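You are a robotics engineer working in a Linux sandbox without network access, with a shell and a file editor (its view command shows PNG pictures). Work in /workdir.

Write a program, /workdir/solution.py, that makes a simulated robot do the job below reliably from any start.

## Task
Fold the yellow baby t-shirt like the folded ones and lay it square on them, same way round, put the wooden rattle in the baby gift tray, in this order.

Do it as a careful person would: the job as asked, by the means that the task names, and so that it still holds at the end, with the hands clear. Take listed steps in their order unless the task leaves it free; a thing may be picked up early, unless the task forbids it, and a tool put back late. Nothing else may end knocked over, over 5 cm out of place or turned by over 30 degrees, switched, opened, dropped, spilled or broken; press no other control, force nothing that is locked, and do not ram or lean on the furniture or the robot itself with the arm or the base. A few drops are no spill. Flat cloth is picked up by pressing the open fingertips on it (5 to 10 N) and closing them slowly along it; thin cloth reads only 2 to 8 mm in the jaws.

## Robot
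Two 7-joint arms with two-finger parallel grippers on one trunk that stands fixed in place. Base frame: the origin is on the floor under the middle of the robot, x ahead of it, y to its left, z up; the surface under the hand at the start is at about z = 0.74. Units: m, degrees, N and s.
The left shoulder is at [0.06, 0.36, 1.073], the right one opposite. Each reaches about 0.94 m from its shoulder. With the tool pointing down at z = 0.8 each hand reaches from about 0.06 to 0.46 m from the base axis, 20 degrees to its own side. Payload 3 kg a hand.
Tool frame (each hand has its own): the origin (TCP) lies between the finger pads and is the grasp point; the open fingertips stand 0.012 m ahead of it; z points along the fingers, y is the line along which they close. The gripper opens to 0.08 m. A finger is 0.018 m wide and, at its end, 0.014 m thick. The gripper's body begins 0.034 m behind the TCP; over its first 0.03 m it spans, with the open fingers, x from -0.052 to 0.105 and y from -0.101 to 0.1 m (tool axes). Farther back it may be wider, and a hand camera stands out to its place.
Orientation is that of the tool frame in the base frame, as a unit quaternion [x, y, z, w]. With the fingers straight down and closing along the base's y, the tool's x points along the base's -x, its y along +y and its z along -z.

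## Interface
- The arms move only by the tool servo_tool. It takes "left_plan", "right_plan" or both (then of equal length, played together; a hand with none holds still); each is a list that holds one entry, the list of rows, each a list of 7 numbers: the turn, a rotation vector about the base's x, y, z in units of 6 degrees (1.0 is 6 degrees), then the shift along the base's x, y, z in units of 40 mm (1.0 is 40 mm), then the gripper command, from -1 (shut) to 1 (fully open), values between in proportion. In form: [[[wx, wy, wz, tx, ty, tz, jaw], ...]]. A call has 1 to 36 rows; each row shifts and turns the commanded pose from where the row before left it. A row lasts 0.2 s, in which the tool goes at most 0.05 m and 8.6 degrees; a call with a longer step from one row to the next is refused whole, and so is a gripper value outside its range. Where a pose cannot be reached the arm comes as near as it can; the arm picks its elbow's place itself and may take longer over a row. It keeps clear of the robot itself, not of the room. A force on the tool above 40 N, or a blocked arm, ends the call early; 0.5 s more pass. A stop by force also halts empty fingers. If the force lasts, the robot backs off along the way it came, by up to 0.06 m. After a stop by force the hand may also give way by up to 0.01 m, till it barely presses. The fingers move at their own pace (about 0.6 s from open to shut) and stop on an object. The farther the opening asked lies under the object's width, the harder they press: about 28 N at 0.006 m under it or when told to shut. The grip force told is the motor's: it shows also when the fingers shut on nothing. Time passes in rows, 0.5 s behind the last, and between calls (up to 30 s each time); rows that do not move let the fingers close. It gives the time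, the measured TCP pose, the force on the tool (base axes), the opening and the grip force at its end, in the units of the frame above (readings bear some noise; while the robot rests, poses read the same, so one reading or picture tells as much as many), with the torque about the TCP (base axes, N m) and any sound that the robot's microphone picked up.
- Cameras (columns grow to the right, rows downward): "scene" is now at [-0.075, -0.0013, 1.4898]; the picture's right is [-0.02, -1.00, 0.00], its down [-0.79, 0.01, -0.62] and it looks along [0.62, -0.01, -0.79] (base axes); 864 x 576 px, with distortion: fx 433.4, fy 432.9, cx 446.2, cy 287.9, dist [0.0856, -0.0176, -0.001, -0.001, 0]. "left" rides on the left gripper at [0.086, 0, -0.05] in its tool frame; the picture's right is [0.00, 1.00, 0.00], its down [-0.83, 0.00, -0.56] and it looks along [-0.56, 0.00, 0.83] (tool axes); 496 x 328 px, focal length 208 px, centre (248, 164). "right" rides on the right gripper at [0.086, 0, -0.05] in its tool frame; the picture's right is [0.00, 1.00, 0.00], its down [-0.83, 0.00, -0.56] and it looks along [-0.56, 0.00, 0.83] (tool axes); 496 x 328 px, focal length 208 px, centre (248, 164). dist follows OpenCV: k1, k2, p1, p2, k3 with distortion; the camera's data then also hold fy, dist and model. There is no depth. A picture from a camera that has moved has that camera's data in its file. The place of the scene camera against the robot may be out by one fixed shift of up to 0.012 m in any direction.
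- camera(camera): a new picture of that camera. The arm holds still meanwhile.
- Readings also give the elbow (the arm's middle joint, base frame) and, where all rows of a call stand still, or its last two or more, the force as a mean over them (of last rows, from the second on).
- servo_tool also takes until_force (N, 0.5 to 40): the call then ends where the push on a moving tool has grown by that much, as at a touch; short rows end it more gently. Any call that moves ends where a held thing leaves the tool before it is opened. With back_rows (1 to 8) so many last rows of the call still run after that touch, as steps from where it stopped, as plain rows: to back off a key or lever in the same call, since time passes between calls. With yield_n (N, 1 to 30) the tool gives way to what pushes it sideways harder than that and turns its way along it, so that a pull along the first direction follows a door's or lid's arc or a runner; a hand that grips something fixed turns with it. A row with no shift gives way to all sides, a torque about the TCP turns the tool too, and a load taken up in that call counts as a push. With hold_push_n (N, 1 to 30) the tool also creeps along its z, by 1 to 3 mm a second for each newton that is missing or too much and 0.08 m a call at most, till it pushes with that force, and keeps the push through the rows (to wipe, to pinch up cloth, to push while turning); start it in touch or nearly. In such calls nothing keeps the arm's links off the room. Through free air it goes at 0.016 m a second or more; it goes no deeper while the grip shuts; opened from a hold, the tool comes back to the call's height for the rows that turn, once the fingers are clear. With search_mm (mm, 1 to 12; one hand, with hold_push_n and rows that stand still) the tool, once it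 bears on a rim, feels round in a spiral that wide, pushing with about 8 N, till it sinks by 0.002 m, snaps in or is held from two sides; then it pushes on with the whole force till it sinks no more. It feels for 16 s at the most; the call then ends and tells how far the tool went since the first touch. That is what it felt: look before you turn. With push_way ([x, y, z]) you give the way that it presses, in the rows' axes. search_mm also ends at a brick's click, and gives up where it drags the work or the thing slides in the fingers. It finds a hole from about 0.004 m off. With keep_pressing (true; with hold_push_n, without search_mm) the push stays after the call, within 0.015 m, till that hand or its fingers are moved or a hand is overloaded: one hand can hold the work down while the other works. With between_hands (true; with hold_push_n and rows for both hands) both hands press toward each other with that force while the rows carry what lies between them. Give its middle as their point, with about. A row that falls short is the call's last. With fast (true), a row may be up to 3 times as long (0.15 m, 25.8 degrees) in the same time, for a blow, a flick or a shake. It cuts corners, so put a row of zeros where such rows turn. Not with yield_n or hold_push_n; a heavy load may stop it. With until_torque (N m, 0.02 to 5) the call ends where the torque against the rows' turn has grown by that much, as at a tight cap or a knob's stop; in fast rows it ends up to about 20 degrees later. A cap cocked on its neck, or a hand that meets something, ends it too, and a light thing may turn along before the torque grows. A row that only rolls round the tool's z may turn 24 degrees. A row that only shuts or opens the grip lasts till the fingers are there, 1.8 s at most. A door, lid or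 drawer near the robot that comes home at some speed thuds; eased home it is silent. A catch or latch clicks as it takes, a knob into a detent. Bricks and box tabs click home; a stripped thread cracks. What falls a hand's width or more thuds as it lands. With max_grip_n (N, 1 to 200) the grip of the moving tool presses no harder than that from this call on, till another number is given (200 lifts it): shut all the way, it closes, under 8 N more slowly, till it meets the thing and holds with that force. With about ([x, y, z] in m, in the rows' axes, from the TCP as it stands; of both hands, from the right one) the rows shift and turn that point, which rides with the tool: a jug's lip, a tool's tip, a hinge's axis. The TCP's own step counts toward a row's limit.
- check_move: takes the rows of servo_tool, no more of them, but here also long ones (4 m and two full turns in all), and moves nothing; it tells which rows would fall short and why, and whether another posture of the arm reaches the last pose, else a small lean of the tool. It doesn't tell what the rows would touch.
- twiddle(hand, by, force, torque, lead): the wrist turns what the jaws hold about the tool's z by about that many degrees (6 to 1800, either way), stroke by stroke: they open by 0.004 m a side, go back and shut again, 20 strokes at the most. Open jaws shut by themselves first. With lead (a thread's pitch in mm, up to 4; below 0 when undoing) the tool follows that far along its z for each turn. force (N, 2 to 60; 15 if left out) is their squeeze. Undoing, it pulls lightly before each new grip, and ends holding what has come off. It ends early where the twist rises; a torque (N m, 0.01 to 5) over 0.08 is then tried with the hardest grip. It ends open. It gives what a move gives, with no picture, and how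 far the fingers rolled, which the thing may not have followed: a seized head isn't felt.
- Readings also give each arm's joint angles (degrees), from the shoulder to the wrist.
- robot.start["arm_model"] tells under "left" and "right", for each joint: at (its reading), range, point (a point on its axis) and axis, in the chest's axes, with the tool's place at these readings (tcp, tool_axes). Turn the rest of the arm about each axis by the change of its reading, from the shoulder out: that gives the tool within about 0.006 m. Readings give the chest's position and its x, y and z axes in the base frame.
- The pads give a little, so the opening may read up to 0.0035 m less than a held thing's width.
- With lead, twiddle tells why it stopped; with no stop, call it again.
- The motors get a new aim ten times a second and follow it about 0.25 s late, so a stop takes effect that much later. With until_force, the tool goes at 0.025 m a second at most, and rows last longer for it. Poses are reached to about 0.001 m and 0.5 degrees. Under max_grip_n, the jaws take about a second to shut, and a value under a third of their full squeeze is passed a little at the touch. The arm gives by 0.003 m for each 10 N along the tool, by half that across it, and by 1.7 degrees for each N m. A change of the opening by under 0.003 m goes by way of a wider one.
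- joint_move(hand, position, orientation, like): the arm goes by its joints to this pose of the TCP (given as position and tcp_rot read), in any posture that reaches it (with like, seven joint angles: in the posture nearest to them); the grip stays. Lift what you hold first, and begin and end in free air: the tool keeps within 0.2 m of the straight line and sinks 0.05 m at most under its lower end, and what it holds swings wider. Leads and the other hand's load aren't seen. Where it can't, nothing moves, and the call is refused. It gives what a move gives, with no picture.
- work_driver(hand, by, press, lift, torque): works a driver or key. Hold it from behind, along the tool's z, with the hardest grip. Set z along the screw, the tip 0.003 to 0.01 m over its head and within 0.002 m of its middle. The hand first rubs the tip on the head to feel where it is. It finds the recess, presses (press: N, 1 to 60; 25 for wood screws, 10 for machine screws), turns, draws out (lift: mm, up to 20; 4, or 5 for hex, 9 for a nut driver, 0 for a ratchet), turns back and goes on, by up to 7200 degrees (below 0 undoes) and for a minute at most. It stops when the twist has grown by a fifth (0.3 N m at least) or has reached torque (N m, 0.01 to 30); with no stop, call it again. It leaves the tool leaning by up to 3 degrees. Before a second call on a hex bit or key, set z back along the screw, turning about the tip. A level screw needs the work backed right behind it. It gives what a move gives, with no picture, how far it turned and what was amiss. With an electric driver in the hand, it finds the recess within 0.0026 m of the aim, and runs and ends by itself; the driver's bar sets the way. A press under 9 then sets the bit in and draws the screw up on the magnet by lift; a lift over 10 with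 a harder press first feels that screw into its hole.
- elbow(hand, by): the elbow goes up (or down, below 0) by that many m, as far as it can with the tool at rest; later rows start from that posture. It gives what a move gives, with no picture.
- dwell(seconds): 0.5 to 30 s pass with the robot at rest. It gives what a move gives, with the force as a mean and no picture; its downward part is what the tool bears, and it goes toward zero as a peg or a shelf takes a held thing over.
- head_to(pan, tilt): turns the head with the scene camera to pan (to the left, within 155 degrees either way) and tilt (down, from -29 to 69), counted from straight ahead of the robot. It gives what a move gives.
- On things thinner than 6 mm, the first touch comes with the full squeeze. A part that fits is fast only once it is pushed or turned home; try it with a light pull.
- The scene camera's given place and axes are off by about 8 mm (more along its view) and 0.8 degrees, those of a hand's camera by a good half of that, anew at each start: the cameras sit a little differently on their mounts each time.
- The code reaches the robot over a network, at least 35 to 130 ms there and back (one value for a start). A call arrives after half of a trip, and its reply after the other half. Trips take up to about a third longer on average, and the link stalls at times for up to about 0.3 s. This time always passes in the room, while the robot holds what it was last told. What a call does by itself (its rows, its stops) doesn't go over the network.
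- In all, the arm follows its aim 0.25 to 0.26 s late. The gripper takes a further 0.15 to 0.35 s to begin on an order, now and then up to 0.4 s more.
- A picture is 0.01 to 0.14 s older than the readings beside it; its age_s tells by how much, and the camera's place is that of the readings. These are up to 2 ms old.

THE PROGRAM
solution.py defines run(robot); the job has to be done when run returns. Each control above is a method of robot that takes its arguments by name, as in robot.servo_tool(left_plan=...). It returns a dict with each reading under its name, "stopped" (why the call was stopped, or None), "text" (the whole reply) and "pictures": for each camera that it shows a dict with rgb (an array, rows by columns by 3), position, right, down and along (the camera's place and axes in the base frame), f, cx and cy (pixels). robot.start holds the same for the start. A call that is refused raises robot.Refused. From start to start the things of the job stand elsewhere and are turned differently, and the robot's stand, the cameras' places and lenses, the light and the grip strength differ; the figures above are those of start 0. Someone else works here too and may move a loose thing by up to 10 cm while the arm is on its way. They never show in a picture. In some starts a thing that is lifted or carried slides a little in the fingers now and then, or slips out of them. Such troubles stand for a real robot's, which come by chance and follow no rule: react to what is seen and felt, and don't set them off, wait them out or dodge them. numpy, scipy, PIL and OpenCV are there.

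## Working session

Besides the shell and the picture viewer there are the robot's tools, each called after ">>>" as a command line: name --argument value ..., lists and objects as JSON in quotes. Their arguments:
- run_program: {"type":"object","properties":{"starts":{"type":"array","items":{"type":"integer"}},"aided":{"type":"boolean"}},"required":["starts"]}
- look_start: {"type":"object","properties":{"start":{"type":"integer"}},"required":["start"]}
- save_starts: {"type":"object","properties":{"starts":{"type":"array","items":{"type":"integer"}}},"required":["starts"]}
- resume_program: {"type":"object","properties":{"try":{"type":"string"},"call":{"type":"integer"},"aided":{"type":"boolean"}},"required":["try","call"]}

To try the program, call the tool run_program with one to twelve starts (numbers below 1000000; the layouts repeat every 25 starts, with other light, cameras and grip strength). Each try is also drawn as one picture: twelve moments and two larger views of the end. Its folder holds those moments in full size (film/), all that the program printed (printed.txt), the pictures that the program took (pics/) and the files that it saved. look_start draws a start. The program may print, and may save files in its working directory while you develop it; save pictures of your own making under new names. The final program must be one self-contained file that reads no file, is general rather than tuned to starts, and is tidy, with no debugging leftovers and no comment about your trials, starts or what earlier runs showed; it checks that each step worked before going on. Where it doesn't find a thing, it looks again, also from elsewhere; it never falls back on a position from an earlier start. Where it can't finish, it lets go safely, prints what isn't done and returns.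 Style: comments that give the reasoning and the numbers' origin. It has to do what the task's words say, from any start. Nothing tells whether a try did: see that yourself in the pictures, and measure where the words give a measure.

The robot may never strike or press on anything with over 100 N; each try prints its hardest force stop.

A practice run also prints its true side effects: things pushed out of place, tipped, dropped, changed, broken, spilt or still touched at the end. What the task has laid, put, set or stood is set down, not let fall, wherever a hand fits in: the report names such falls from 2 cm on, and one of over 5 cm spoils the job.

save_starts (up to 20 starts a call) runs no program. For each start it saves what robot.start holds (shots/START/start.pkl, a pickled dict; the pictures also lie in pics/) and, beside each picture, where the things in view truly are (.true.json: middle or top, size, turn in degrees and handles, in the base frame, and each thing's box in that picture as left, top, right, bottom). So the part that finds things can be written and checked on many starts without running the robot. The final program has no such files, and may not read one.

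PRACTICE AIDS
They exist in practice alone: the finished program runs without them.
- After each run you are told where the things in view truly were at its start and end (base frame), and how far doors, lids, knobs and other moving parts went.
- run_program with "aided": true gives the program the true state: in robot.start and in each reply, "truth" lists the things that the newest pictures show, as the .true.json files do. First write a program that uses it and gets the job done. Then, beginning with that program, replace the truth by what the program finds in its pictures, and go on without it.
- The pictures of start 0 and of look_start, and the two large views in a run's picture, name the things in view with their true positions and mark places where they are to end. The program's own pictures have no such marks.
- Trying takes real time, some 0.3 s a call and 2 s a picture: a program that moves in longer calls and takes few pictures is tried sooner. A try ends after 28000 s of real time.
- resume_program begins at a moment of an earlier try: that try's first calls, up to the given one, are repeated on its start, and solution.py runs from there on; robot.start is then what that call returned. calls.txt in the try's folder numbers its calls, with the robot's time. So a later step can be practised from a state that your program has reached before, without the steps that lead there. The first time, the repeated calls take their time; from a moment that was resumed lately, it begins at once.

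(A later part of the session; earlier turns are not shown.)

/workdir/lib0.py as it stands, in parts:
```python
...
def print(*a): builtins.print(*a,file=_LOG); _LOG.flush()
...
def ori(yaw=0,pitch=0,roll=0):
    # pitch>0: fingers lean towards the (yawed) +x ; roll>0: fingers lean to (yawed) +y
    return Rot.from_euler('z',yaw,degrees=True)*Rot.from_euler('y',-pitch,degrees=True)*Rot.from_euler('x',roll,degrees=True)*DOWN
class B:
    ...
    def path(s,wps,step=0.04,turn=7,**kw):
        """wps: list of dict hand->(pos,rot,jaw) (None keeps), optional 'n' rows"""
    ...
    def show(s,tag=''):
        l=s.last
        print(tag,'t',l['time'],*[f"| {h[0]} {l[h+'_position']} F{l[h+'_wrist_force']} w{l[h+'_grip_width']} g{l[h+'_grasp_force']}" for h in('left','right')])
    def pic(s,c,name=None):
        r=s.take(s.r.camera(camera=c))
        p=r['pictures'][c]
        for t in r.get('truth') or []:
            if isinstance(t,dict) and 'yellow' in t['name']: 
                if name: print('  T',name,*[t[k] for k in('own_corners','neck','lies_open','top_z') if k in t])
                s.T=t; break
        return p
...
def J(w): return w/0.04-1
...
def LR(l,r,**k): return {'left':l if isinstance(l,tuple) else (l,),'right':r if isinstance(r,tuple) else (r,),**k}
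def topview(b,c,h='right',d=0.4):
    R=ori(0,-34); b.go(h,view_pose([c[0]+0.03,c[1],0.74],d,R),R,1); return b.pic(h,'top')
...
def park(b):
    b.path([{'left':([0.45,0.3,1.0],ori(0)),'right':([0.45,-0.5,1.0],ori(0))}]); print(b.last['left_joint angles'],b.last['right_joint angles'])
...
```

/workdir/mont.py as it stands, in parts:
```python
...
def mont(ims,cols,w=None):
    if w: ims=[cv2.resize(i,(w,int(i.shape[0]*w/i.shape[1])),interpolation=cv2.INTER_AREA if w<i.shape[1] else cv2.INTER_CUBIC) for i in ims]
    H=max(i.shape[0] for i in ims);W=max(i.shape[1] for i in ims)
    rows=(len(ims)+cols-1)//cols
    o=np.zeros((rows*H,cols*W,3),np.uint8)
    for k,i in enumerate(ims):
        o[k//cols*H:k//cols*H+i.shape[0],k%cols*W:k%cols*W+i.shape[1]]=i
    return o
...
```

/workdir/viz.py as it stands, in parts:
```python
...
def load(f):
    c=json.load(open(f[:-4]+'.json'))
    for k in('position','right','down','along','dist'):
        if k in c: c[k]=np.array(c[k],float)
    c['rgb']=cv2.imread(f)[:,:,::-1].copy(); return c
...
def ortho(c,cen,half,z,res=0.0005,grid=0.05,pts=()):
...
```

View /workdir/v/a.jpg

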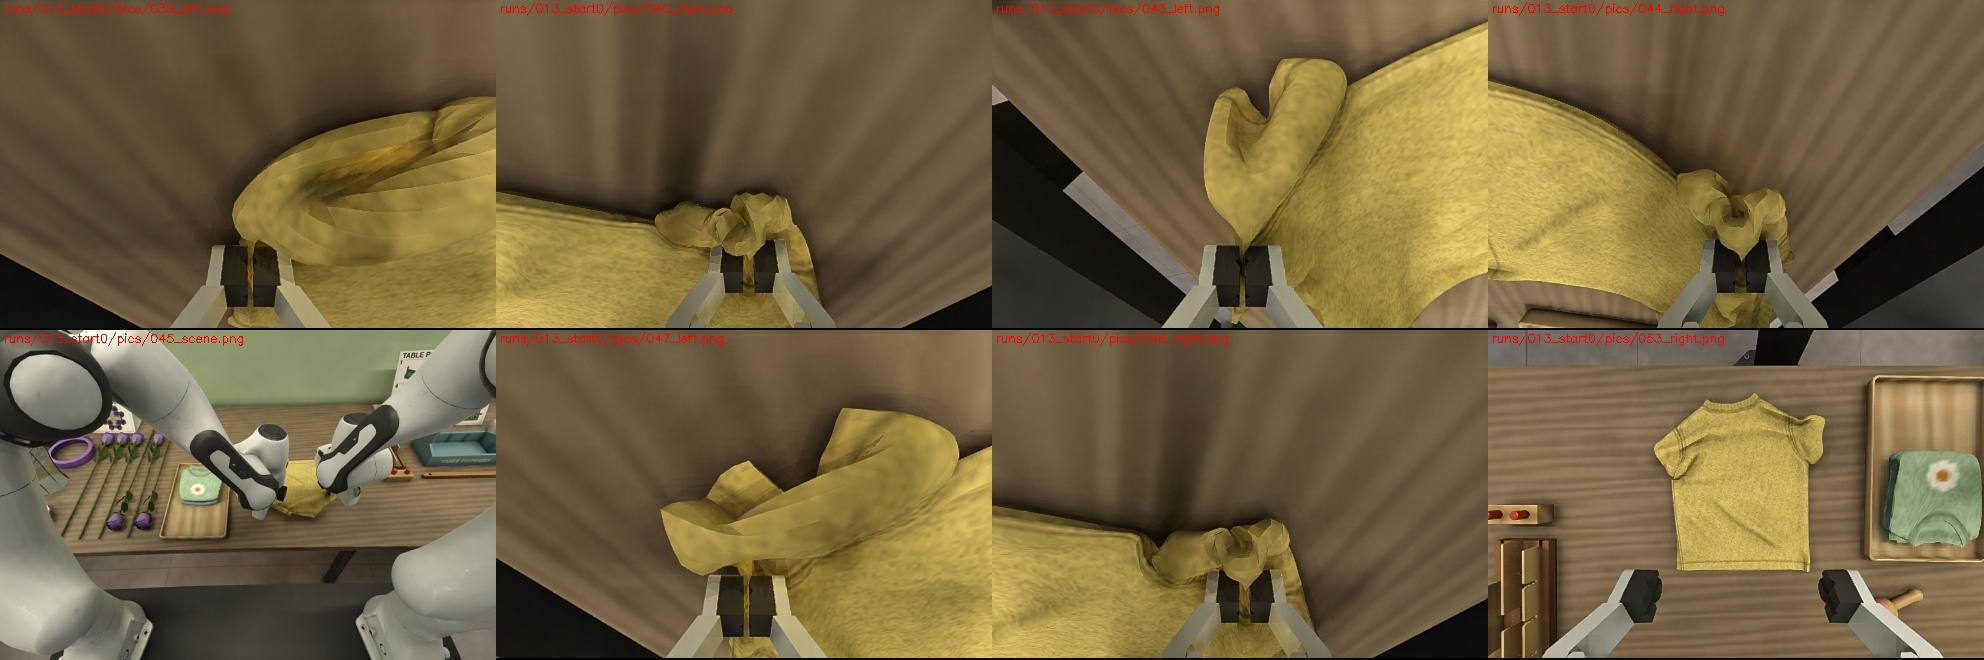

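```bash
cd /workdir; ls -la; cat lib0.py; ls runs
```

```text
total 104
drwxr-xr-x  7 agent agent 4096 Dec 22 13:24 .
drwxr-xr-x 22 root  root  4096 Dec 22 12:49 ..
-rw-r--r--  1 agent agent  893 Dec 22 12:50 e1.py
-rw-r--r--  1 agent agent  608 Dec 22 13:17 e10.py
-rw-r--r--  1 agent agent  902 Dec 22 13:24 e11.py
-rw-r--r--  1 agent agent  964 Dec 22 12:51 e2.py
-rw-r--r--  1 agent agent 1711 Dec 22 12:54 e3.py
-rw-r--r--  1 agent agent 1750 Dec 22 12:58 e4.py
-rw-r--r--  1 agent agent 1234 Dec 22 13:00 e5.py
-rw-r--r--  1 agent agent 1015 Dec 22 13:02 e6.py
-rw-r--r--  1 agent agent 1336 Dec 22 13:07 e7.py
-rw-r--r--  1 agent agent 1453 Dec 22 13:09 e8.py
-rw-r--r--  1 agent agent  986 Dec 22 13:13 e9.py
-rw-r--r--  1 agent agent  270 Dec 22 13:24 last.sh
-rw-r--r--  1 agent agent 5479 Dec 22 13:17 lib0.py
-rw-r--r--  1 agent agent  846 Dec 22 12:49 mont.py
drwxr-xr-x  2 agent agent 4096 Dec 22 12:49 pics
drwxr-xr-x 13 agent agent 4096 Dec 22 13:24 runs
drwxr-xr-x 17 agent agent 4096 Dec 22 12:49 shots
-rw-r--r--  1 agent agent 6381 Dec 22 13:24 solution.py
drwxr-xr-x  3 agent agent 4096 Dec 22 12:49 start0
-rw-r--r--  1 agent agent  371 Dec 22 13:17 top.py
drwxr-xr-x  2 agent agent 4096 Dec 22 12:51 v
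-rw-r--r--  1 agent agent 1691 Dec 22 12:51 viz.py
import numpy as np, cv2, pickle, time
from scipy.spatial.transform import Rotation as Rot
np.set_printoptions(precision=4,suppress=True,linewidth=150)
import builtins
_LOG=open('log.txt','w')
def print(*a): builtins.print(*a,file=_LOG); _LOG.flush()
Z=np.array([0,0,1.])
DOWN=Rot.from_quat([0,1,0,0])
def ori(yaw=0,pitch=0,roll=0):
    # pitch>0: fingers lean towards the (yawed) +x ; roll>0: fingers lean to (yawed) +y
    return Rot.from_euler('z',yaw,degrees=True)*Rot.from_euler('y',-pitch,degrees=True)*Rot.from_euler('x',roll,degrees=True)*DOWN
class B:
    def __init__(s,robot):
        s.r=robot; s.last=robot.start
        s.jaw={h:(1. if robot.start[h+'_grip_width']>0.07 else (-1. if robot.start[h+'_grasp_force']>3 else robot.start[h+'_grip_width']/0.04-1)) for h in('left','right')}
        s.n=0
    def pos(s,h): return np.array(s.last[h+'_position'])
    def rot(s,h): return Rot.from_quat(s.last[h+'_tcp_rot'])
    def take(s,r):
        if 'left_position' in r: s.last=r
        if r.get('stopped') and 'as was asked' not in r['stopped']: print('STOPPED',r['stopped'])
        for l in r['text'].split('\n'):
            if not l.startswith(('left_','right_','time','chest','head pan','taken','left joints','right joints','stops so far','stopped in')) and 'as was asked' not in l: print('  TXT',l[:400])
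        return r
    def path(s,wps,step=0.04,turn=7,**kw):
        """wps: list of dict hand->(pos,rot,jaw) (None keeps), optional 'n' rows"""
        hs=[h for h in('left','right') if any(h in w for w in wps)]
        cur={h:(s.pos(h),s.rot(h),s.jaw[h]) for h in hs}
        rows={h:[] for h in hs}
        for w in wps:
            tg={};n=1
            for h in hs:
                t=list(w.get(h,()))+[None]*3
                tg[h]=tuple(c if v is None else v for c,v in zip(cur[h],t))
                n=max(n,np.linalg.norm(np.array(tg[h][0])-cur[h][0])/w.get('step',step),np.degrees((tg[h][1]*cur[h][1].inv()).magnitude())/turn)
            n=w.get('n',int(np.ceil(n)))
            for h in hs:
                d=(np.array(tg[h][0])-cur[h][0])/n/0.04
                wv=(tg[h][1]*cur[h][1].inv()).as_rotvec(degrees=True)/n/6
                for i in range(n):
                    rows[h].append([*map(float,wv),*map(float,d),float(cur[h][2]+(tg[h][2]-cur[h][2])*(i+1)/n)])
                    rows[h][-1][6]=min(1,max(-1,rows[h][-1][6]))
                cur[h]=(np.array(tg[h][0]),tg[h][1],tg[h][2])
        N=len(rows[hs[0]])
        for i in range(0,N,36):
            r=s.take(s.r.servo_tool(**{h+'_plan':[rows[h][i:i+36]] for h in hs},**kw))
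            for h in hs: s.jaw[h]=rows[h][i:i+36][-1][6]
            if r['stopped']: break
        return r
    def go(s,h,p=None,R=None,j=None,n=None,**kw):
        w={h:(p,R,j)}
        if n: w['n']=n
        return s.path([w],**kw)
    def show(s,tag=''):
        l=s.last
        print(tag,'t',l['time'],*[f"| {h[0]} {l[h+'_position']} F{l[h+'_wrist_force']} w{l[h+'_grip_width']} g{l[h+'_grasp_force']}" for h in('left','right')])
    def pic(s,c,name=None):
        r=s.take(s.r.camera(camera=c))
        p=r['pictures'][c]
        for t in r.get('truth') or []:
            if isinstance(t,dict) and 'yellow' in t['name']: 
                if name: print('  T',name,*[t[k] for k in('own_corners','neck','lies_open','top_z') if k in t])
                s.T=t; break
        return p
CAM=np.array([0.086,0,-0.05]); LOOK=np.array([-0.5611,0,0.8277])
def view_pose(target,dist,R):
    return np.array(target)-R.apply(LOOK)*dist-R.apply(CAM)
def J(w): return w/0.04-1
def pinch(b,h,push=7,n=8):
    p=b.pos(h); z=b.rot(h).apply([0,0,1])
    b.go(h,p+np.array([0,0,-0.03]),n=6,until_force=4); b.show('touch')
    b.path([{h:(),'n':3},{h:(None,None,-1),'n':n},{h:(),'n':2}],hold_push_n=push); b.show('pinched')

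def pinch2(b,hs,push=6,n=4):
    b.path([{**{h:() for h in hs},'n':2},{**{h:(None,None,J(0.012)) for h in hs},'n':n},{**{h:(None,None,-1) for h in hs},'n':1},{hs[0]:(),'n':2}],hold_push_n=push); b.show('pinched')
def LR(l,r,**k): return {'left':l if isinstance(l,tuple) else (l,),'right':r if isinstance(r,tuple) else (r,),**k}
def topview(b,c,h='right',d=0.4):
    R=ori(0,-34); b.go(h,view_pose([c[0]+0.03,c[1],0.74],d,R),R,1); return b.pic(h,'top')
def pinch3(b,hs,push=8):
    b.path([{**{h:() for h in hs},'n':2},{**{h:(None,None,-1) for h in hs},'n':1},{hs[0]:(),'n':2}],hold_push_n=push); b.show('pinched')
def grab(b,G,w=0.04,z=0.763,push=8,pics=True):
    G={h:(np.array([p[0],p[1],0.]),R) for h,(p,R) in G.items()}
    b.path([{h:(p+Z*0.86,R,J(w)) for h,(p,R) in G.items()},{h:(p+Z*0.8,) for h,(p,R) in G.items()},{**{h:(p+Z*(z+0.012),) for h,(p,R) in G.items()},'step':0.015}])
    b.path([{h:(p+Z*z,R) for h,(p,R) in G.items()}]); b.show('low')
    pinch3(b,list(G),push)
    if pics:
        for h in G: b.pic(h)
def park(b):
    b.path([{'left':([0.45,0.3,1.0],ori(0)),'right':([0.45,-0.5,1.0],ori(0))}]); print(b.last['left_joint angles'],b.last['right_joint angles'])
def fold(b,h,p0,p1,a,roll,pitch=0,zr=0.768,hk=0.8):
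    p0=np.array([*p0,0.]);p1=np.array([*p1,0.])
    grab(b,{h:(p0,ori(a,pitch))},pics=False)
    r=np.linalg.norm(p1-p0)/2; w=[]
    for t in np.linspace(0,1,9)[1:]:
        w.append({h:(p0+(p1-p0)*(1-np.cos(np.pi*t))/2+Z*(0.757+(zr-0.757)*t+hk*r*np.sin(np.pi*t)),ori(a,pitch,roll*t)),'step':0.02})
    b.path(w); b.show('folded')
    d=(p1-p0)/2/r
    b.path([{h:(None,None,J(0.02))},{h:(p1+d*0.015+Z*(zr+0.012),),'n':2},{h:(p1+d*0.02+Z*0.87,ori(a))}])
003_start0
004_start0
005_start0
006_start0
007_start0
008_start0
009_start0
010_start0
011_start0
012_start0
013_start0
```

```bash
cd /workdir; for f in e8.py e9.py e10.py e11.py viz.py top.py last.sh mont.py; do echo "=== $f"; cat $f; done
```

```text
=== e8.py
def run(robot):
    b=B(robot)
    t0=time.time()
    grab(b,{'left':([0.458,-0.066],ori(-30,12)),'right':([0.563,-0.222],ori(-10,-10))},pics=False)
    b.path([LR(([0.46,-0.05,0.82],),([0.57,-0.25,0.85],),step=0.02),
      LR(([0.50,-0.06,0.97],ori(-30,0)),([0.58,-0.28,1.13],ori(0)),step=0.03),
      LR(([0.55,-0.06,1.1],ori(-30,0)),([0.58,-0.33,1.1],ori(0)),step=0.03),
      LR([0.62,-0.025,1.05],[0.62,-0.375,1.05],step=0.03)]); b.show('lift');b.pic('scene','c')
    yl,yr=0.035,-0.325
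    W=lambda x,z,st=0.03:LR([x,yl,z],[x,yr,z],step=st)
    b.path([W(0.66,1.03),W(0.62,0.98),W(0.42,0.80),W(0.39,0.77,0.02)]); b.show('laid')
    b.path([LR((None,None,J(0.04)),(None,None,J(0.04))),W(0.39,0.87)]); park(b); b.pic('scene','e')
    c=np.array(b.T['own_corners'])[:2,:2]; L,R=c
    v=(L-R)/np.linalg.norm(L-R); u=np.array([v[1],-v[0]]); a=np.degrees(np.arctan2(u[1],u[0]))
    grab(b,{'left':(L-v*0.008-u*0.011,ori(a,8,-4)),'right':(R+v*0.008-u*0.011,ori(a,8,4))})
    yl,yr=-0.015,-0.275
    W=lambda x,z,st=0.03,p=8:LR(([x,yl,z],ori(0,p,-8)),([x,yr,z],ori(0,p,8)),step=st)
    b.path([W(0.63,0.8,0.02),W(0.5,1.0),W(0.42,1.13),W(0.34,1.12)]); b.show('lift');b.pic('scene','a')
    b.path([W(0.33,1.08),W(0.38,1.02),W(0.62,0.80),W(0.68,0.765,0.02)]); b.show('laid'); b.pic('scene','d');b.pic('left');b.pic('right')
    b.path([LR((None,None,J(0.03)),(None,None,J(0.03))),W(0.68,0.87)]); park(b)
    topview(b,[0.5,-0.15])
    print(time.time()-t0)
=== e9.py
def run(robot):
    b=B(robot)
    t0=time.time()
    b.pic('scene','e')
    c=np.array(b.T['own_corners'])[:2,:2]; L,R=c
    v=(L-R)/np.linalg.norm(L-R); u=np.array([v[1],-v[0]]); a=np.degrees(np.arctan2(u[1],u[0]))
    b.path([LR(([0.45,0.1,0.9],ori(-90)),([0.45,-0.36,0.9],ori(90)))])
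    grab(b,{'left':(L-v*0.008+u*0.011,ori(a+180,0,4)),'right':(R+v*0.008+u*0.011,ori(a+180,0,-4))})
    W=lambda x,z,yaw,st=0.03,p=0,h=0.125,yc=-0.145:LR(([x,yc+h,z],Rot.from_euler('x',-8,degrees=True)*ori(-yaw,p)),([x,yc-h,z],Rot.from_euler('x',8,degrees=True)*ori(yaw,p)),step=st)
    b.path([W(0.45,0.8,175,0.02,yc=-0.2),W(0.55,1.0,120),W(0.5,1.12,90),W(0.35,1.12,90)]); b.show('lift');b.pic('scene','a')
    b.path([W(0.34,1.08,80),W(0.38,1.02,70),W(0.62,0.80,10),W(0.68,0.765,0,0.02,8,0.12)]); b.show('laid'); b.pic('scene','d');b.pic('left');b.pic('right')
    b.path([LR((None,None,J(0.03)),(None,None,J(0.03))),W(0.68,0.87,0)]); park(b)
    topview(b,[0.5,-0.15])
    print(time.time()-t0)
=== e10.py
def run(robot):
    b=B(robot)
    t0=time.time()
    o=np.array([0.357,-0.161]); a=5.4; u=np.array([np.cos(np.radians(a)),np.sin(np.radians(a))]); v=np.array([-u[1],u[0]])
    P=lambda s,t:o+u*s+v*t
    park(b)
    vf=0.076
    fold(b,'left',P(0.095,0.14),P(0.095,2*vf-0.14),a,15)
    b.pic('left','1')
    fold(b,'left',P(0.325,0.118),P(0.325,2*vf-0.118),a,15)
    park(b)
    topview(b,[0.5,-0.15])
    fold(b,'right',P(0.325,-0.118),P(0.325,-2*vf+0.118),a,-15)
    topview(b,[0.5,-0.15])
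    fold(b,'right',P(0.075,-0.145),P(0.075,-2*vf+0.145),a,-15)
    topview(b,[0.5,-0.15])
    print(time.time()-t0)
=== e11.py
def run(robot):
    b=B(robot)
    t0=time.time()
    o=np.array([0.357,-0.161]); a=5.4; u=np.array([np.cos(np.radians(a)),np.sin(np.radians(a))]); v=np.array([-u[1],u[0]])
    P=lambda s,t,z=0:np.array([*(o+u*s+v*t),z])
    RL=ori(a-90-28); RR=ori(a+90+15)
    b.path([LR(([0.45,0.15,0.92],ori(-60)),([0.45,-0.33,0.95],ori(60)))])
    grab(b,{'left':(P(0.048,0.108),RL),'right':(P(0.08,-0.12),RR)},w=0.03,push=6)
    b.path([LR(P(0.055,0.108,0.83),P(0.08,-0.11,0.83),step=0.02)]); b.pic('left','up');b.pic('right');b.pic('scene')
    b.path([LR(P(0.055,0.09,0.79),P(0.08,-0.085,0.79),step=0.02),LR(P(0.05,0.09,0.77),P(0.08,-0.08,0.77),step=0.02),LR(P(0.048,0.108,0.765),P(0.08,-0.12,0.765),step=0.02)]); b.pic('left','dn');b.pic('right')
    b.path([LR((None,None,J(0.03)),(None,None,J(0.03))),LR(P(0.048,0.108,0.86),P(0.08,-0.12,0.86))]); park(b)
    topview(b,[0.5,-0.15])
    print(time.time()-t0)
=== viz.py
import json,cv2,numpy as np,glob
from mont import mont
def load(f):
    c=json.load(open(f[:-4]+'.json'))
    for k in('position','right','down','along','dist'):
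        if k in c: c[k]=np.array(c[k],float)
    c['rgb']=cv2.imread(f)[:,:,::-1].copy(); return c
def proj(c,P):
    d=np.asarray(P,float)-c['position']; z=d@c['along']
    x=d@c['right']/z; y=d@c['down']/z
    if 'dist' in c:
        k1,k2,p1,p2,k3=c['dist']; r=x*x+y*y; g=1+r*(k1+r*(k2+r*k3))
        x,y=x*g+2*p1*x*y+p2*(r+2*x*x),y*g+p1*(r+2*y*y)+2*p2*x*y
    return np.stack([c['cx']+c['f']*x,c['cy']+c.get('fy',c['f'])*y],-1)
def ortho(c,cen,half,z,res=0.0005,grid=0.05,pts=()):
    hx,hy=(half,half) if np.isscalar(half) else half
    xs=cen[0]+hx-np.arange(int(2*hx/res))*res; ys=cen[1]+hy-np.arange(int(2*hy/res))*res
    X,Y=np.meshgrid(xs,ys,indexing='ij'); uv=proj(c,np.stack([X,Y,X*0+z],-1)).astype(np.float32)
    im=cv2.remap(c['rgb'],uv[...,0],uv[...,1],cv2.INTER_CUBIC)[:,:,::-1].copy()
    px=lambda p:(int((ys[0]-p[1])/res),int((xs[0]-p[0])/res))
    if grid:
        gx=np.arange(np.ceil(xs[-1]/grid),xs[0]/grid)*grid; gy=np.arange(np.ceil(ys[-1]/grid),ys[0]/grid)*grid
        for x in gx:
            cv2.putText(im,'%.2f'%x,(0,px((x,0))[1]+4),0,0.4,(255,255,255),1)
            for y in gy: cv2.drawMarker(im,px((x,y)),(255,255,255),0,5,1)
        for y in gy: cv2.putText(im,'%.2f'%y,(px((0,y))[0]-16,im.shape[0]-3),0,0.4,(255,255,255),1)
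    for i,p in enumerate(pts):
        p=np.array(p,float)
        if len(p)==3: p=c['position']+(p-c['position'])*(z-c['position'][2])/(p[2]-c['position'][2])
        cv2.circle(im,px(p),3,(0,0,255),-1); cv2.putText(im,str(i),px(p),0,0.6,(255,0,0),2)
    return im
=== top.py
import sys
from viz import *
d=sorted(glob.glob('runs/*'))[-1] if sys.argv[1]=='-' else glob.glob('runs/'+sys.argv[1]+'*')[0]
cen=(float(sys.argv[2]),float(sys.argv[3])); ims=[]
for f in sorted(glob.glob(d+'/pics/*.png'))[1:]:
    c=load(f)
    if c['along'][2]<-0.97: ims.append(ortho(c,cen,(0.2,0.2),0.748,0.0007,0.05))
cv2.imwrite('v/b.jpg',mont(ims,min(3,len(ims))))
=== last.sh
cd /workdir; date; d=$(ls -d runs/* | tail -1); echo $d; cat $d/log.txt | cut -c1-${CUT:-230}; tail -n ${NC:-12} $d/calls.txt | sed 's/servo_tool/S/;s/ s / /;s/camera/C/' | tr '\n' ';'; python3 mont.py v/a.jpg ${COLS:-4} ${W:-496} $(ls $d/pics/*.png | tail -n +${1:-4})
=== mont.py
import sys,cv2,numpy as np
def mont(ims,cols,w=None):
    if w: ims=[cv2.resize(i,(w,int(i.shape[0]*w/i.shape[1])),interpolation=cv2.INTER_AREA if w<i.shape[1] else cv2.INTER_CUBIC) for i in ims]
    H=max(i.shape[0] for i in ims);W=max(i.shape[1] for i in ims)
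    rows=(len(ims)+cols-1)//cols
    o=np.zeros((rows*H,cols*W,3),np.uint8)
    for k,i in enumerate(ims):
        o[k//cols*H:k//cols*H+i.shape[0],k%cols*W:k%cols*W+i.shape[1]]=i
    return o
if __name__=='__main__':
    out,cols,w=sys.argv[1],int(sys.argv[2]),int(sys.argv[3])
    ims=[]
    for f in sys.argv[4:]:
        i=cv2.imread(f)
        if w: i=cv2.resize(i,(w,int(i.shape[0]*w/i.shape[1])),interpolation=cv2.INTER_AREA if w<i.shape[1] else cv2.INTER_CUBIC)
        cv2.putText(i,f[-34:],(3,12),0,0.4,(0,0,255),1)
        ims.append(i)
    cv2.imwrite(out,mont(ims,cols))
```

View /workdir/start0/pics/000_scene.png

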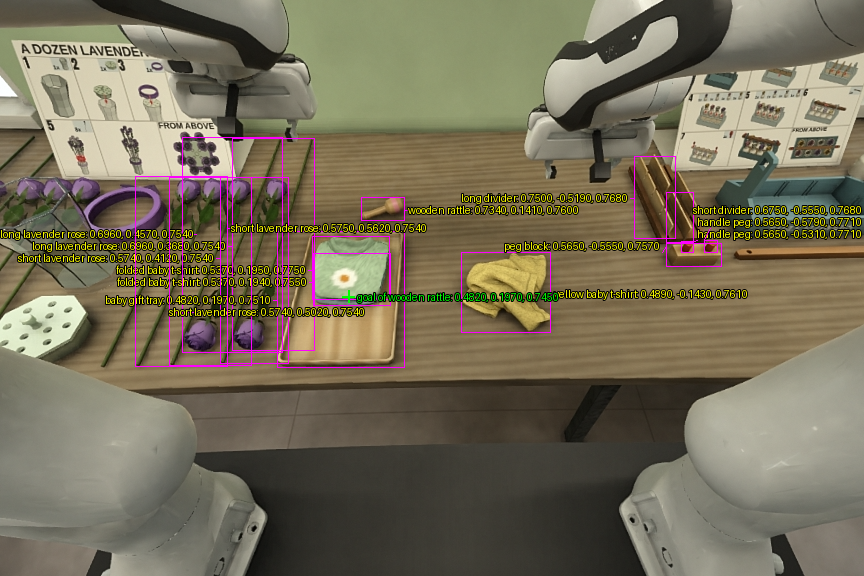

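```bash
cd /workdir; ls runs/010_start0 runs/010_start0/pics runs/010_start0/film; cat shots/0/pics/000_scene.true.json; ls shots/0/pics; cat runs/010_start0/log.txt | cut -c1-250
```

```text
runs/010_start0:
calls.txt
film
film.png
log.txt
pics
printed.txt
solution.py

runs/010_start0/film:
00_0s.png
01_8s.png
02_14s.png
03_14s.png
04_20s.png
05_23s.png
06_30s.png
07_35s.png
08_35s.png
09_40s.png
10_45s.png
11_48s.png

runs/010_start0/pics:
000_left.json
000_left.png
000_right.json
000_right.png
000_scene.json
000_scene.png
007_scene.json
007_scene.png
012_scene.json
012_scene.png
017_left.json
017_left.png
018_right.json
018_right.png
021_scene.json
021_scene.png
023_scene.json
023_scene.png
024_left.json
024_left.png
025_right.json
025_right.png
030_right.json
030_right.png
{"time_s": 0.0, "things": [{"name": "yellow baby t-shirt", "centre": [0.489, -0.143, 0.761], "corners": [[0.578, -0.236, 0.744], [0.529, -0.071, 0.767], [0.455, -0.043, 0.75], [0.402, -0.218, 0.754]], "top_z": 0.802, "own_corners": [[0.415, -0.211, 0.742], [0.467, -0.204, 0.761], [0.567, -0.237, 0.743], [0.467, -0.045, 0.741]], "lies_open": 0.26, "neck": [0.569, -0.186, 0.748], "box": [461, 252, 550, 332]}, {"name": "wooden rattle", "centre": [0.734, 0.141, 0.76], "size": [0.108, 0.04, 0.04], "yaw": -70.0, "tilt": 0, "foot_top_z": [0.74, 0.78], "box": [361, 197, 404, 220]}, {"name": "tray", "top": [0.482, 0.197, 0.745], "size": [0.205, 0.33], "yaw": -91.0}, {"name": "folded baby t-shirt", "centre": [0.537, 0.195, 0.775], "size": [0.163, 0.178, 0.02], "yaw": -90.0, "tilt": 0, "foot_top_z": [0.765, 0.785], "box": [312, 236, 389, 299]}, {"name": "long lavender rose", "centre": [0.696, 0.368, 0.754], "size": [0.05, 0.05, 0.699], "yaw": 180.0, "tilt": 88, "foot_top_z": [0.718, 0.79], "box": [232, 138,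 314, 350]}, {"name": "folded baby t-shirt", "centre": [0.537, 0.194, 0.755], "size": [0.163, 0.178, 0.02], "yaw": -91.0, "tilt": 0, "foot_top_z": [0.743, 0.767], "box": [313, 253, 390, 305]}, {"name": "short lavender rose", "centre": [0.574, 0.412, 0.754], "size": [0.05, 0.05, 0.499], "yaw": 0.0, "tilt": 87, "foot_top_z": [0.718, 0.79], "box": [220, 177, 288, 363]}, {"name": "long lavender rose", "centre": [0.696, 0.457, 0.754], "size": [0.05, 0.05, 0.699], "yaw": 180.0, "tilt": 88, "foot_top_z": [0.718, 0.79], "box": [182, 137, 282, 352]}, {"name": "baby gift tray", "centre": [0.482, 0.197, 0.751], "size": [0.215, 0.34, 0.022], "yaw": -91.0, "tilt": 0, "foot_top_z": [0.74, 0.762], "box": [277, 231, 404, 367]}, {"name": "handle peg", "centre": [0.565, -0.531, 0.771], "size": [0.016, 0.016, 0.046], "yaw": -90.0, "tilt": 0, "foot_top_z": [0.748, 0.794], "box": [681, 241, 693, 252]}, {"name": "short lavender rose", "centre": [0.574, 0.502, 0.754], "size": [0.05, 0.05, 0.499], "yaw": 0.0, "tilt": 87, "foot_top_z": [0.718, 0.79], "box": [169, 177, 251, 365]}, {"name": "peg block", "centre": [0.565, -0.555, 0.757], "size": [0.09, 0.034, 0.034], "yaw": -90.0, "tilt": 0, "foot_top_z": [0.74, 0.774], "box": [666, 243, 721, 266]}, {"name": "handle peg", "centre": [0.565, -0.579, 0.771], "size": [0.016, 0.016, 0.046], "yaw": -90.0, "tilt": 0, "foot_top_z": [0.748, 0.794], "box": [704, 240, 717, 252]}, {"name": "short divider", "centre": [0.675, -0.555, 0.768], "size": [0.123, 0.004, 0.044], "yaw": 0.0, "tilt": 0, "foot_top_z": [0.746, 0.79], "box": [666, 192, 693, 242]}, {"name": "long divider", "centre": [0.75, -0.519, 0.768], "size": [0.251, 0.004, 0.044], "yaw": 0.0, "tilt": 0, "foot_top_z": [0.746, 0.79], "box": [634, 156, 675, 238]}, {"name": "short lavender rose", "centre":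 [0.575, 0.562, 0.754], "size": [0.05, 0.05, 0.499], "yaw": 0.0, "tilt": 87, "foot_top_z": [0.718, 0.79], "box": [135, 176, 227, 366]}]}000_left.json
000_left.png
000_left.true.json
000_right.json
000_right.png
000_right.true.json
000_scene.json
000_scene.png
000_scene.true.json
low t 4.4 | l [0.4588, -0.0665, 0.7622] F[0.4, -1.0, 0.7] w0.0401 g0.1 | r [0.5619, -0.2222, 0.7635] F[1.1, -0.3, 0.8] w0.0401 g0.0
pinched t 8.4 | l [0.4601, -0.0694, 0.7557] F[-0.4, -1.6, 8.8] w0.0037 g28.0 | r [0.5609, -0.222, 0.7566] F[0.2, -0.9, 6.9] w0.0033 g27.8
lift t 13.9 | l [0.6197, -0.0226, 1.048] F[0.5, -1.2, -0.9] w0.0033 g27.9 | r [0.6186, -0.3756, 1.0457] F[0.2, 0.5, -0.8] w0.0033 g28.0
  T c [[0.629, -0.092, 0.795], [0.593, -0.341, 0.815], [0.631, -0.376, 1.031], [0.616, -0.013, 1.03]] [0.642, -0.215, 0.959] 0.22 1.051
laid t 18.3 | l [0.389, 0.0348, 0.7684] F[0.0, -0.7, -0.1] w0.0035 g28.5 | r [0.3903, -0.3256, 0.7703] F[0.5, 0.2, -0.1] w0.0033 g27.9
[4.2, -21.4, 4.8, 152.4, 2.1, 48.8, 7.1] [-8.0, -17.5, -12.3, 148.8, -5.1, 48.4, -16.3]
  T e [[0.594, -0.05, 0.749], [0.561, -0.297, 0.742], [0.409, -0.33, 0.759], [0.398, 0.033, 0.741]] [0.453, -0.175, 0.746] 0.65 0.775
low t 27.3 | l [0.5821, -0.0563, 0.7636] F[0.8, 0.6, -0.5] w0.0404 g0.0 | r [0.5521, -0.2864, 0.764] F[-0.9, -0.5, 1.1] w0.0404 g0.0
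pinched t 29.9 | l [0.5836, -0.0579, 0.7555] F[-1.0, 0.7, 7.9] w0.0024 g27.3 | r [0.5534, -0.2864, 0.7558] F[-2.5, -0.1, 7.4] w0.0029 g28.0
lift t 35.1 | l [0.3424, -0.0157, 1.1149] F[0.9, -3.9, -1.0] w0.0024 g28.2 | r [0.3427, -0.2741, 1.1164] F[0.9, 4.7, -1.1] w0.0029 g27.7
  T a [[0.353, -0.017, 1.107], [0.353, -0.273, 1.101], [0.311, -0.295, 0.861], [0.315, -0.009, 0.846]] [0.271, -0.173, 0.818] 0.29 1.116
laid t 39.8 | l [0.6783, -0.0145, 0.7659] F[0.0, -4.8, -0.3] w0.0024 g27.7 | r [0.677, -0.273, 0.7657] F[0.4, 4.7, -0.3] w0.0029 g27.8
  T d [[0.689, -0.015, 0.758], [0.688, -0.272, 0.75], [0.45, -0.274, 0.741], [0.471, -0.014, 0.741]] [0.367, -0.163, 0.742] 0.86 0.772
[-1.6, -21.7, 11.1, 151.9, 5.4, 49.5, 5.1] [-17.5, -17.4, -2.1, 149.2, -0.7, 47.9, -19.2]
  T top [[0.687, -0.004, 0.748], [0.7, -0.247, 0.747], [0.455, -0.273, 0.741], [0.47, -0.013, 0.741]] [0.368, -0.165, 0.742] 0.86 0.772
170.63608837127686
```

```bash
cd /workdir; cat > t1.py <<'E'
from viz import *
ims=[]
c=load('shots/0/pics/000_scene.png'); ims.append(ortho(c,(0.49,-0.15),(0.22,0.22),0.76,0.0008,0.05))
c=load('runs/010_start0/pics/012_scene.png'); ims.append(ortho(c,(0.49,-0.15),(0.22,0.22),0.748,0.0008,0.05))
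c=load('runs/010_start0/pics/030_right.png'); ims.append(ortho(c,(0.52,-0.15),(0.22,0.22),0.748,0.0008,0.05))
for r in ('009','011','012'):
    fs=[f for f in sorted(glob.glob(f'runs/{r}_start0/pics/*.png')) if load(f)['along'][2]<-0.97]
    ims.append(ortho(load(fs[-1]),(0.52,-0.15),(0.22,0.22),0.748,0.0008,0.05))
cv2.imwrite('v/b.jpg',mont(ims,3))
E
python3 t1.py; python3 mont.py v/a.jpg 2 800 runs/010_start0/pics/007_scene.png runs/010_start0/pics/021_scene.png
```

```text
(no output)
```

View /workdir/v/b.jpg

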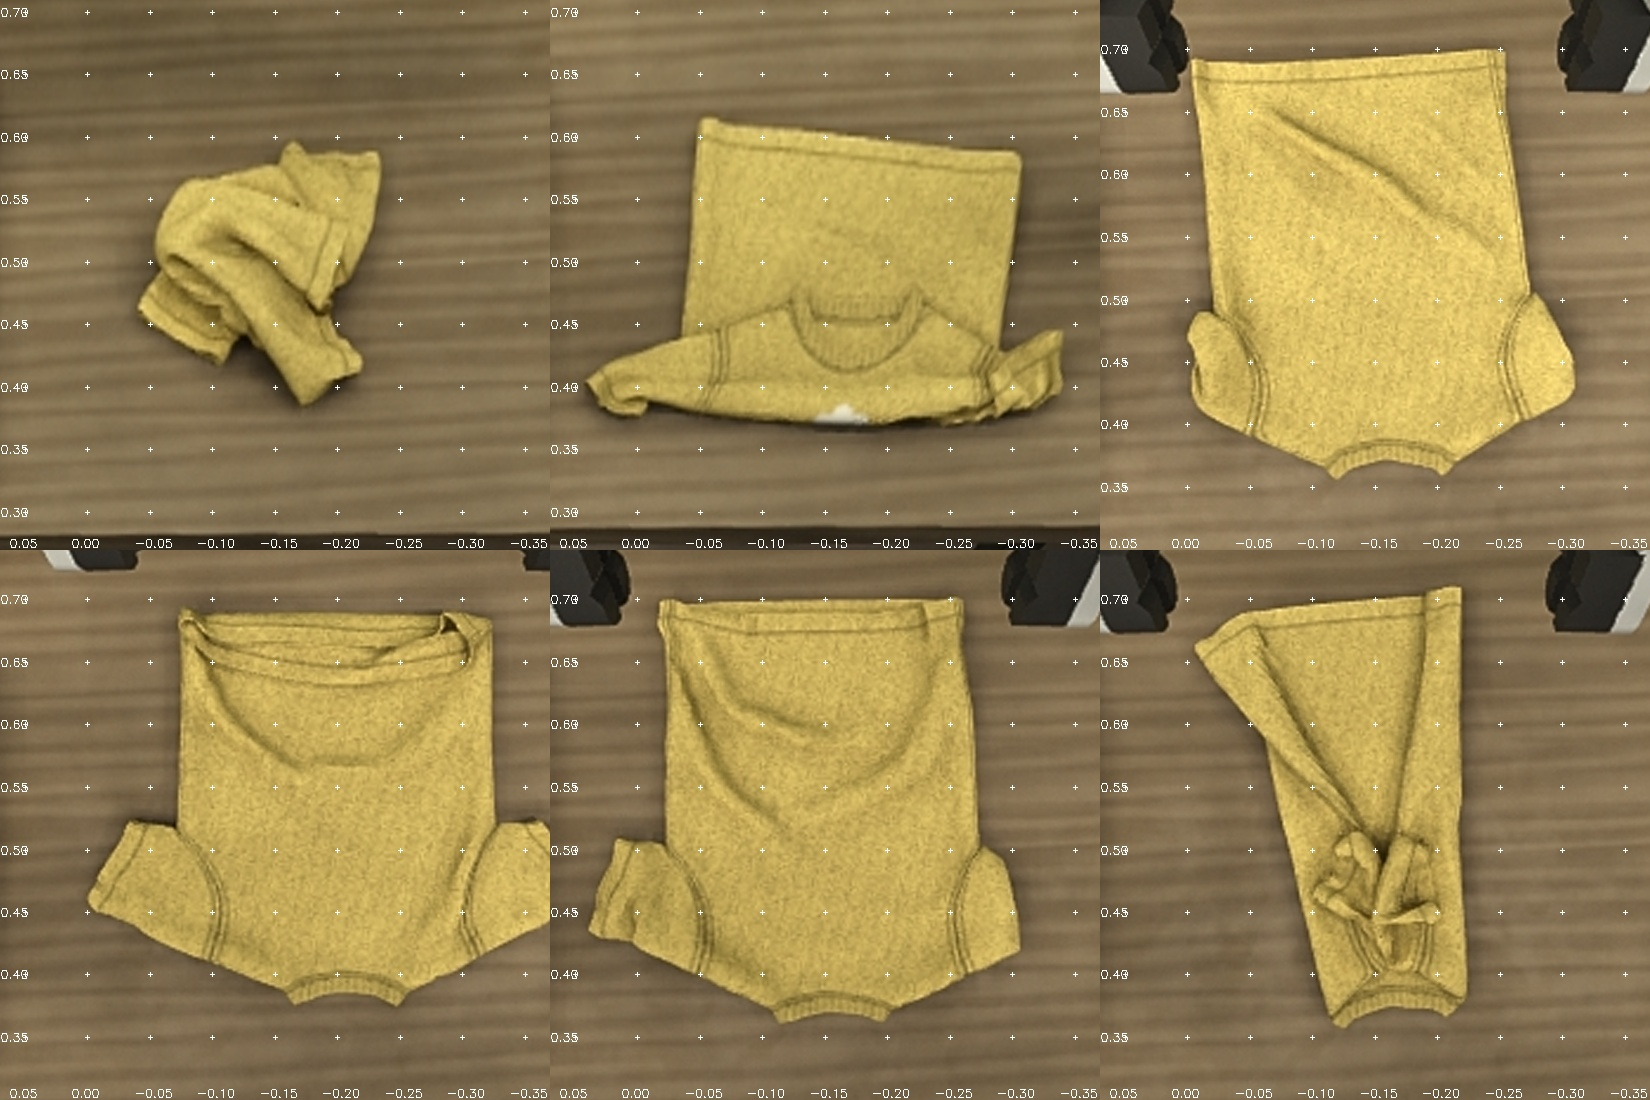

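View /workdir/v/a.jpg

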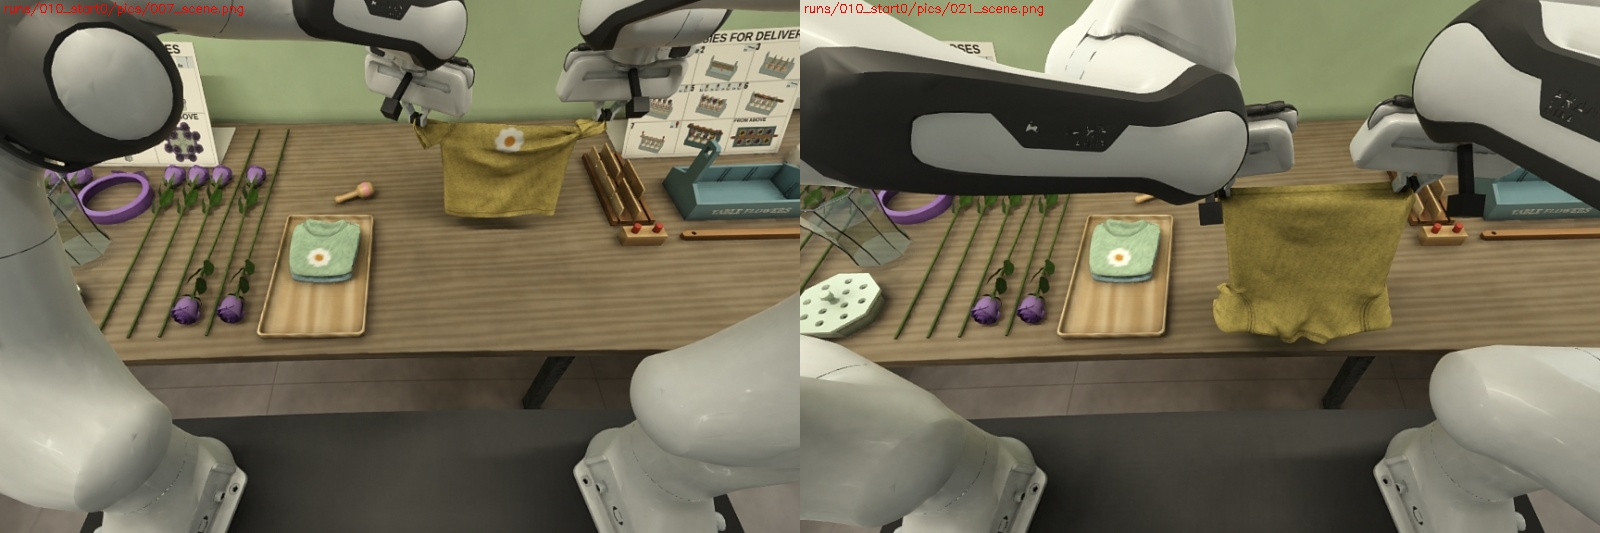

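```bash
cd /workdir; cat runs/010_start0/calls.txt; cat > e12.py <<'E'
def run(robot):
    b=B(robot)
    t0=time.time()
    b.show('start')
    yl,yr=-0.022,-0.268
    W=lambda x,z,st=0.035,p=0:LR(([x,yl,z],ori(0,p,-8)),([x,yr,z],ori(0,p,8)),step=st)
    b.path([W(0.6,0.8,0.02),W(0.56,1.0),W(0.6,1.12),W(0.69,1.11)]); b.show('lift');b.pic('scene','a')
    for k in range(2):
        b.path([W(0.68,1.07),W(0.63,1.01),W(0.40,0.84)]); b.show('laid'); b.pic('scene','d');b.pic('left');b.pic('right')
        b.path([W(0.42,0.95),W(0.42,1.1),W(0.34,1.12)]); b.pic('scene','a')
        b.path([W(0.33,1.08),W(0.38,1.02),W(0.62,0.80),W(0.68,0.775,0.02,8)]); b.show('laid'); b.pic('scene','d');b.pic('left');b.pic('right')
        if k==0: b.path([W(0.66,0.95),W(0.66,1.1),W(0.69,1.11)]); b.pic('scene','a')
    b.path([LR((None,None,J(0.03)),(None,None,J(0.03))),W(0.68,0.87)]); park(b)
    topview(b,[0.5,-0.15])
    print(time.time()-t0)
E
cat lib0.py e12.py > solution.py
```

```text
1 3.6 s servo_tool
2 4.4 s servo_tool
3 8.4 s servo_tool
4 13.9 s servo_tool
5 14.1 s camera
6 18.3 s servo_tool
7 20.5 s servo_tool
8 22.8 s servo_tool
9 22.9 s camera
10 26.5 s servo_tool
11 27.3 s servo_tool
12 29.9 s servo_tool
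13 30.0 s camera
14 30.1 s camera
15 35.1 s servo_tool
16 35.2 s camera
17 39.8 s servo_tool
18 39.9 s camera
19 40.0 s camera
20 40.1 s camera
21 42.6 s servo_tool
22 45.4 s servo_tool
23 48.0 s servo_tool
24 48.1 s camera
```

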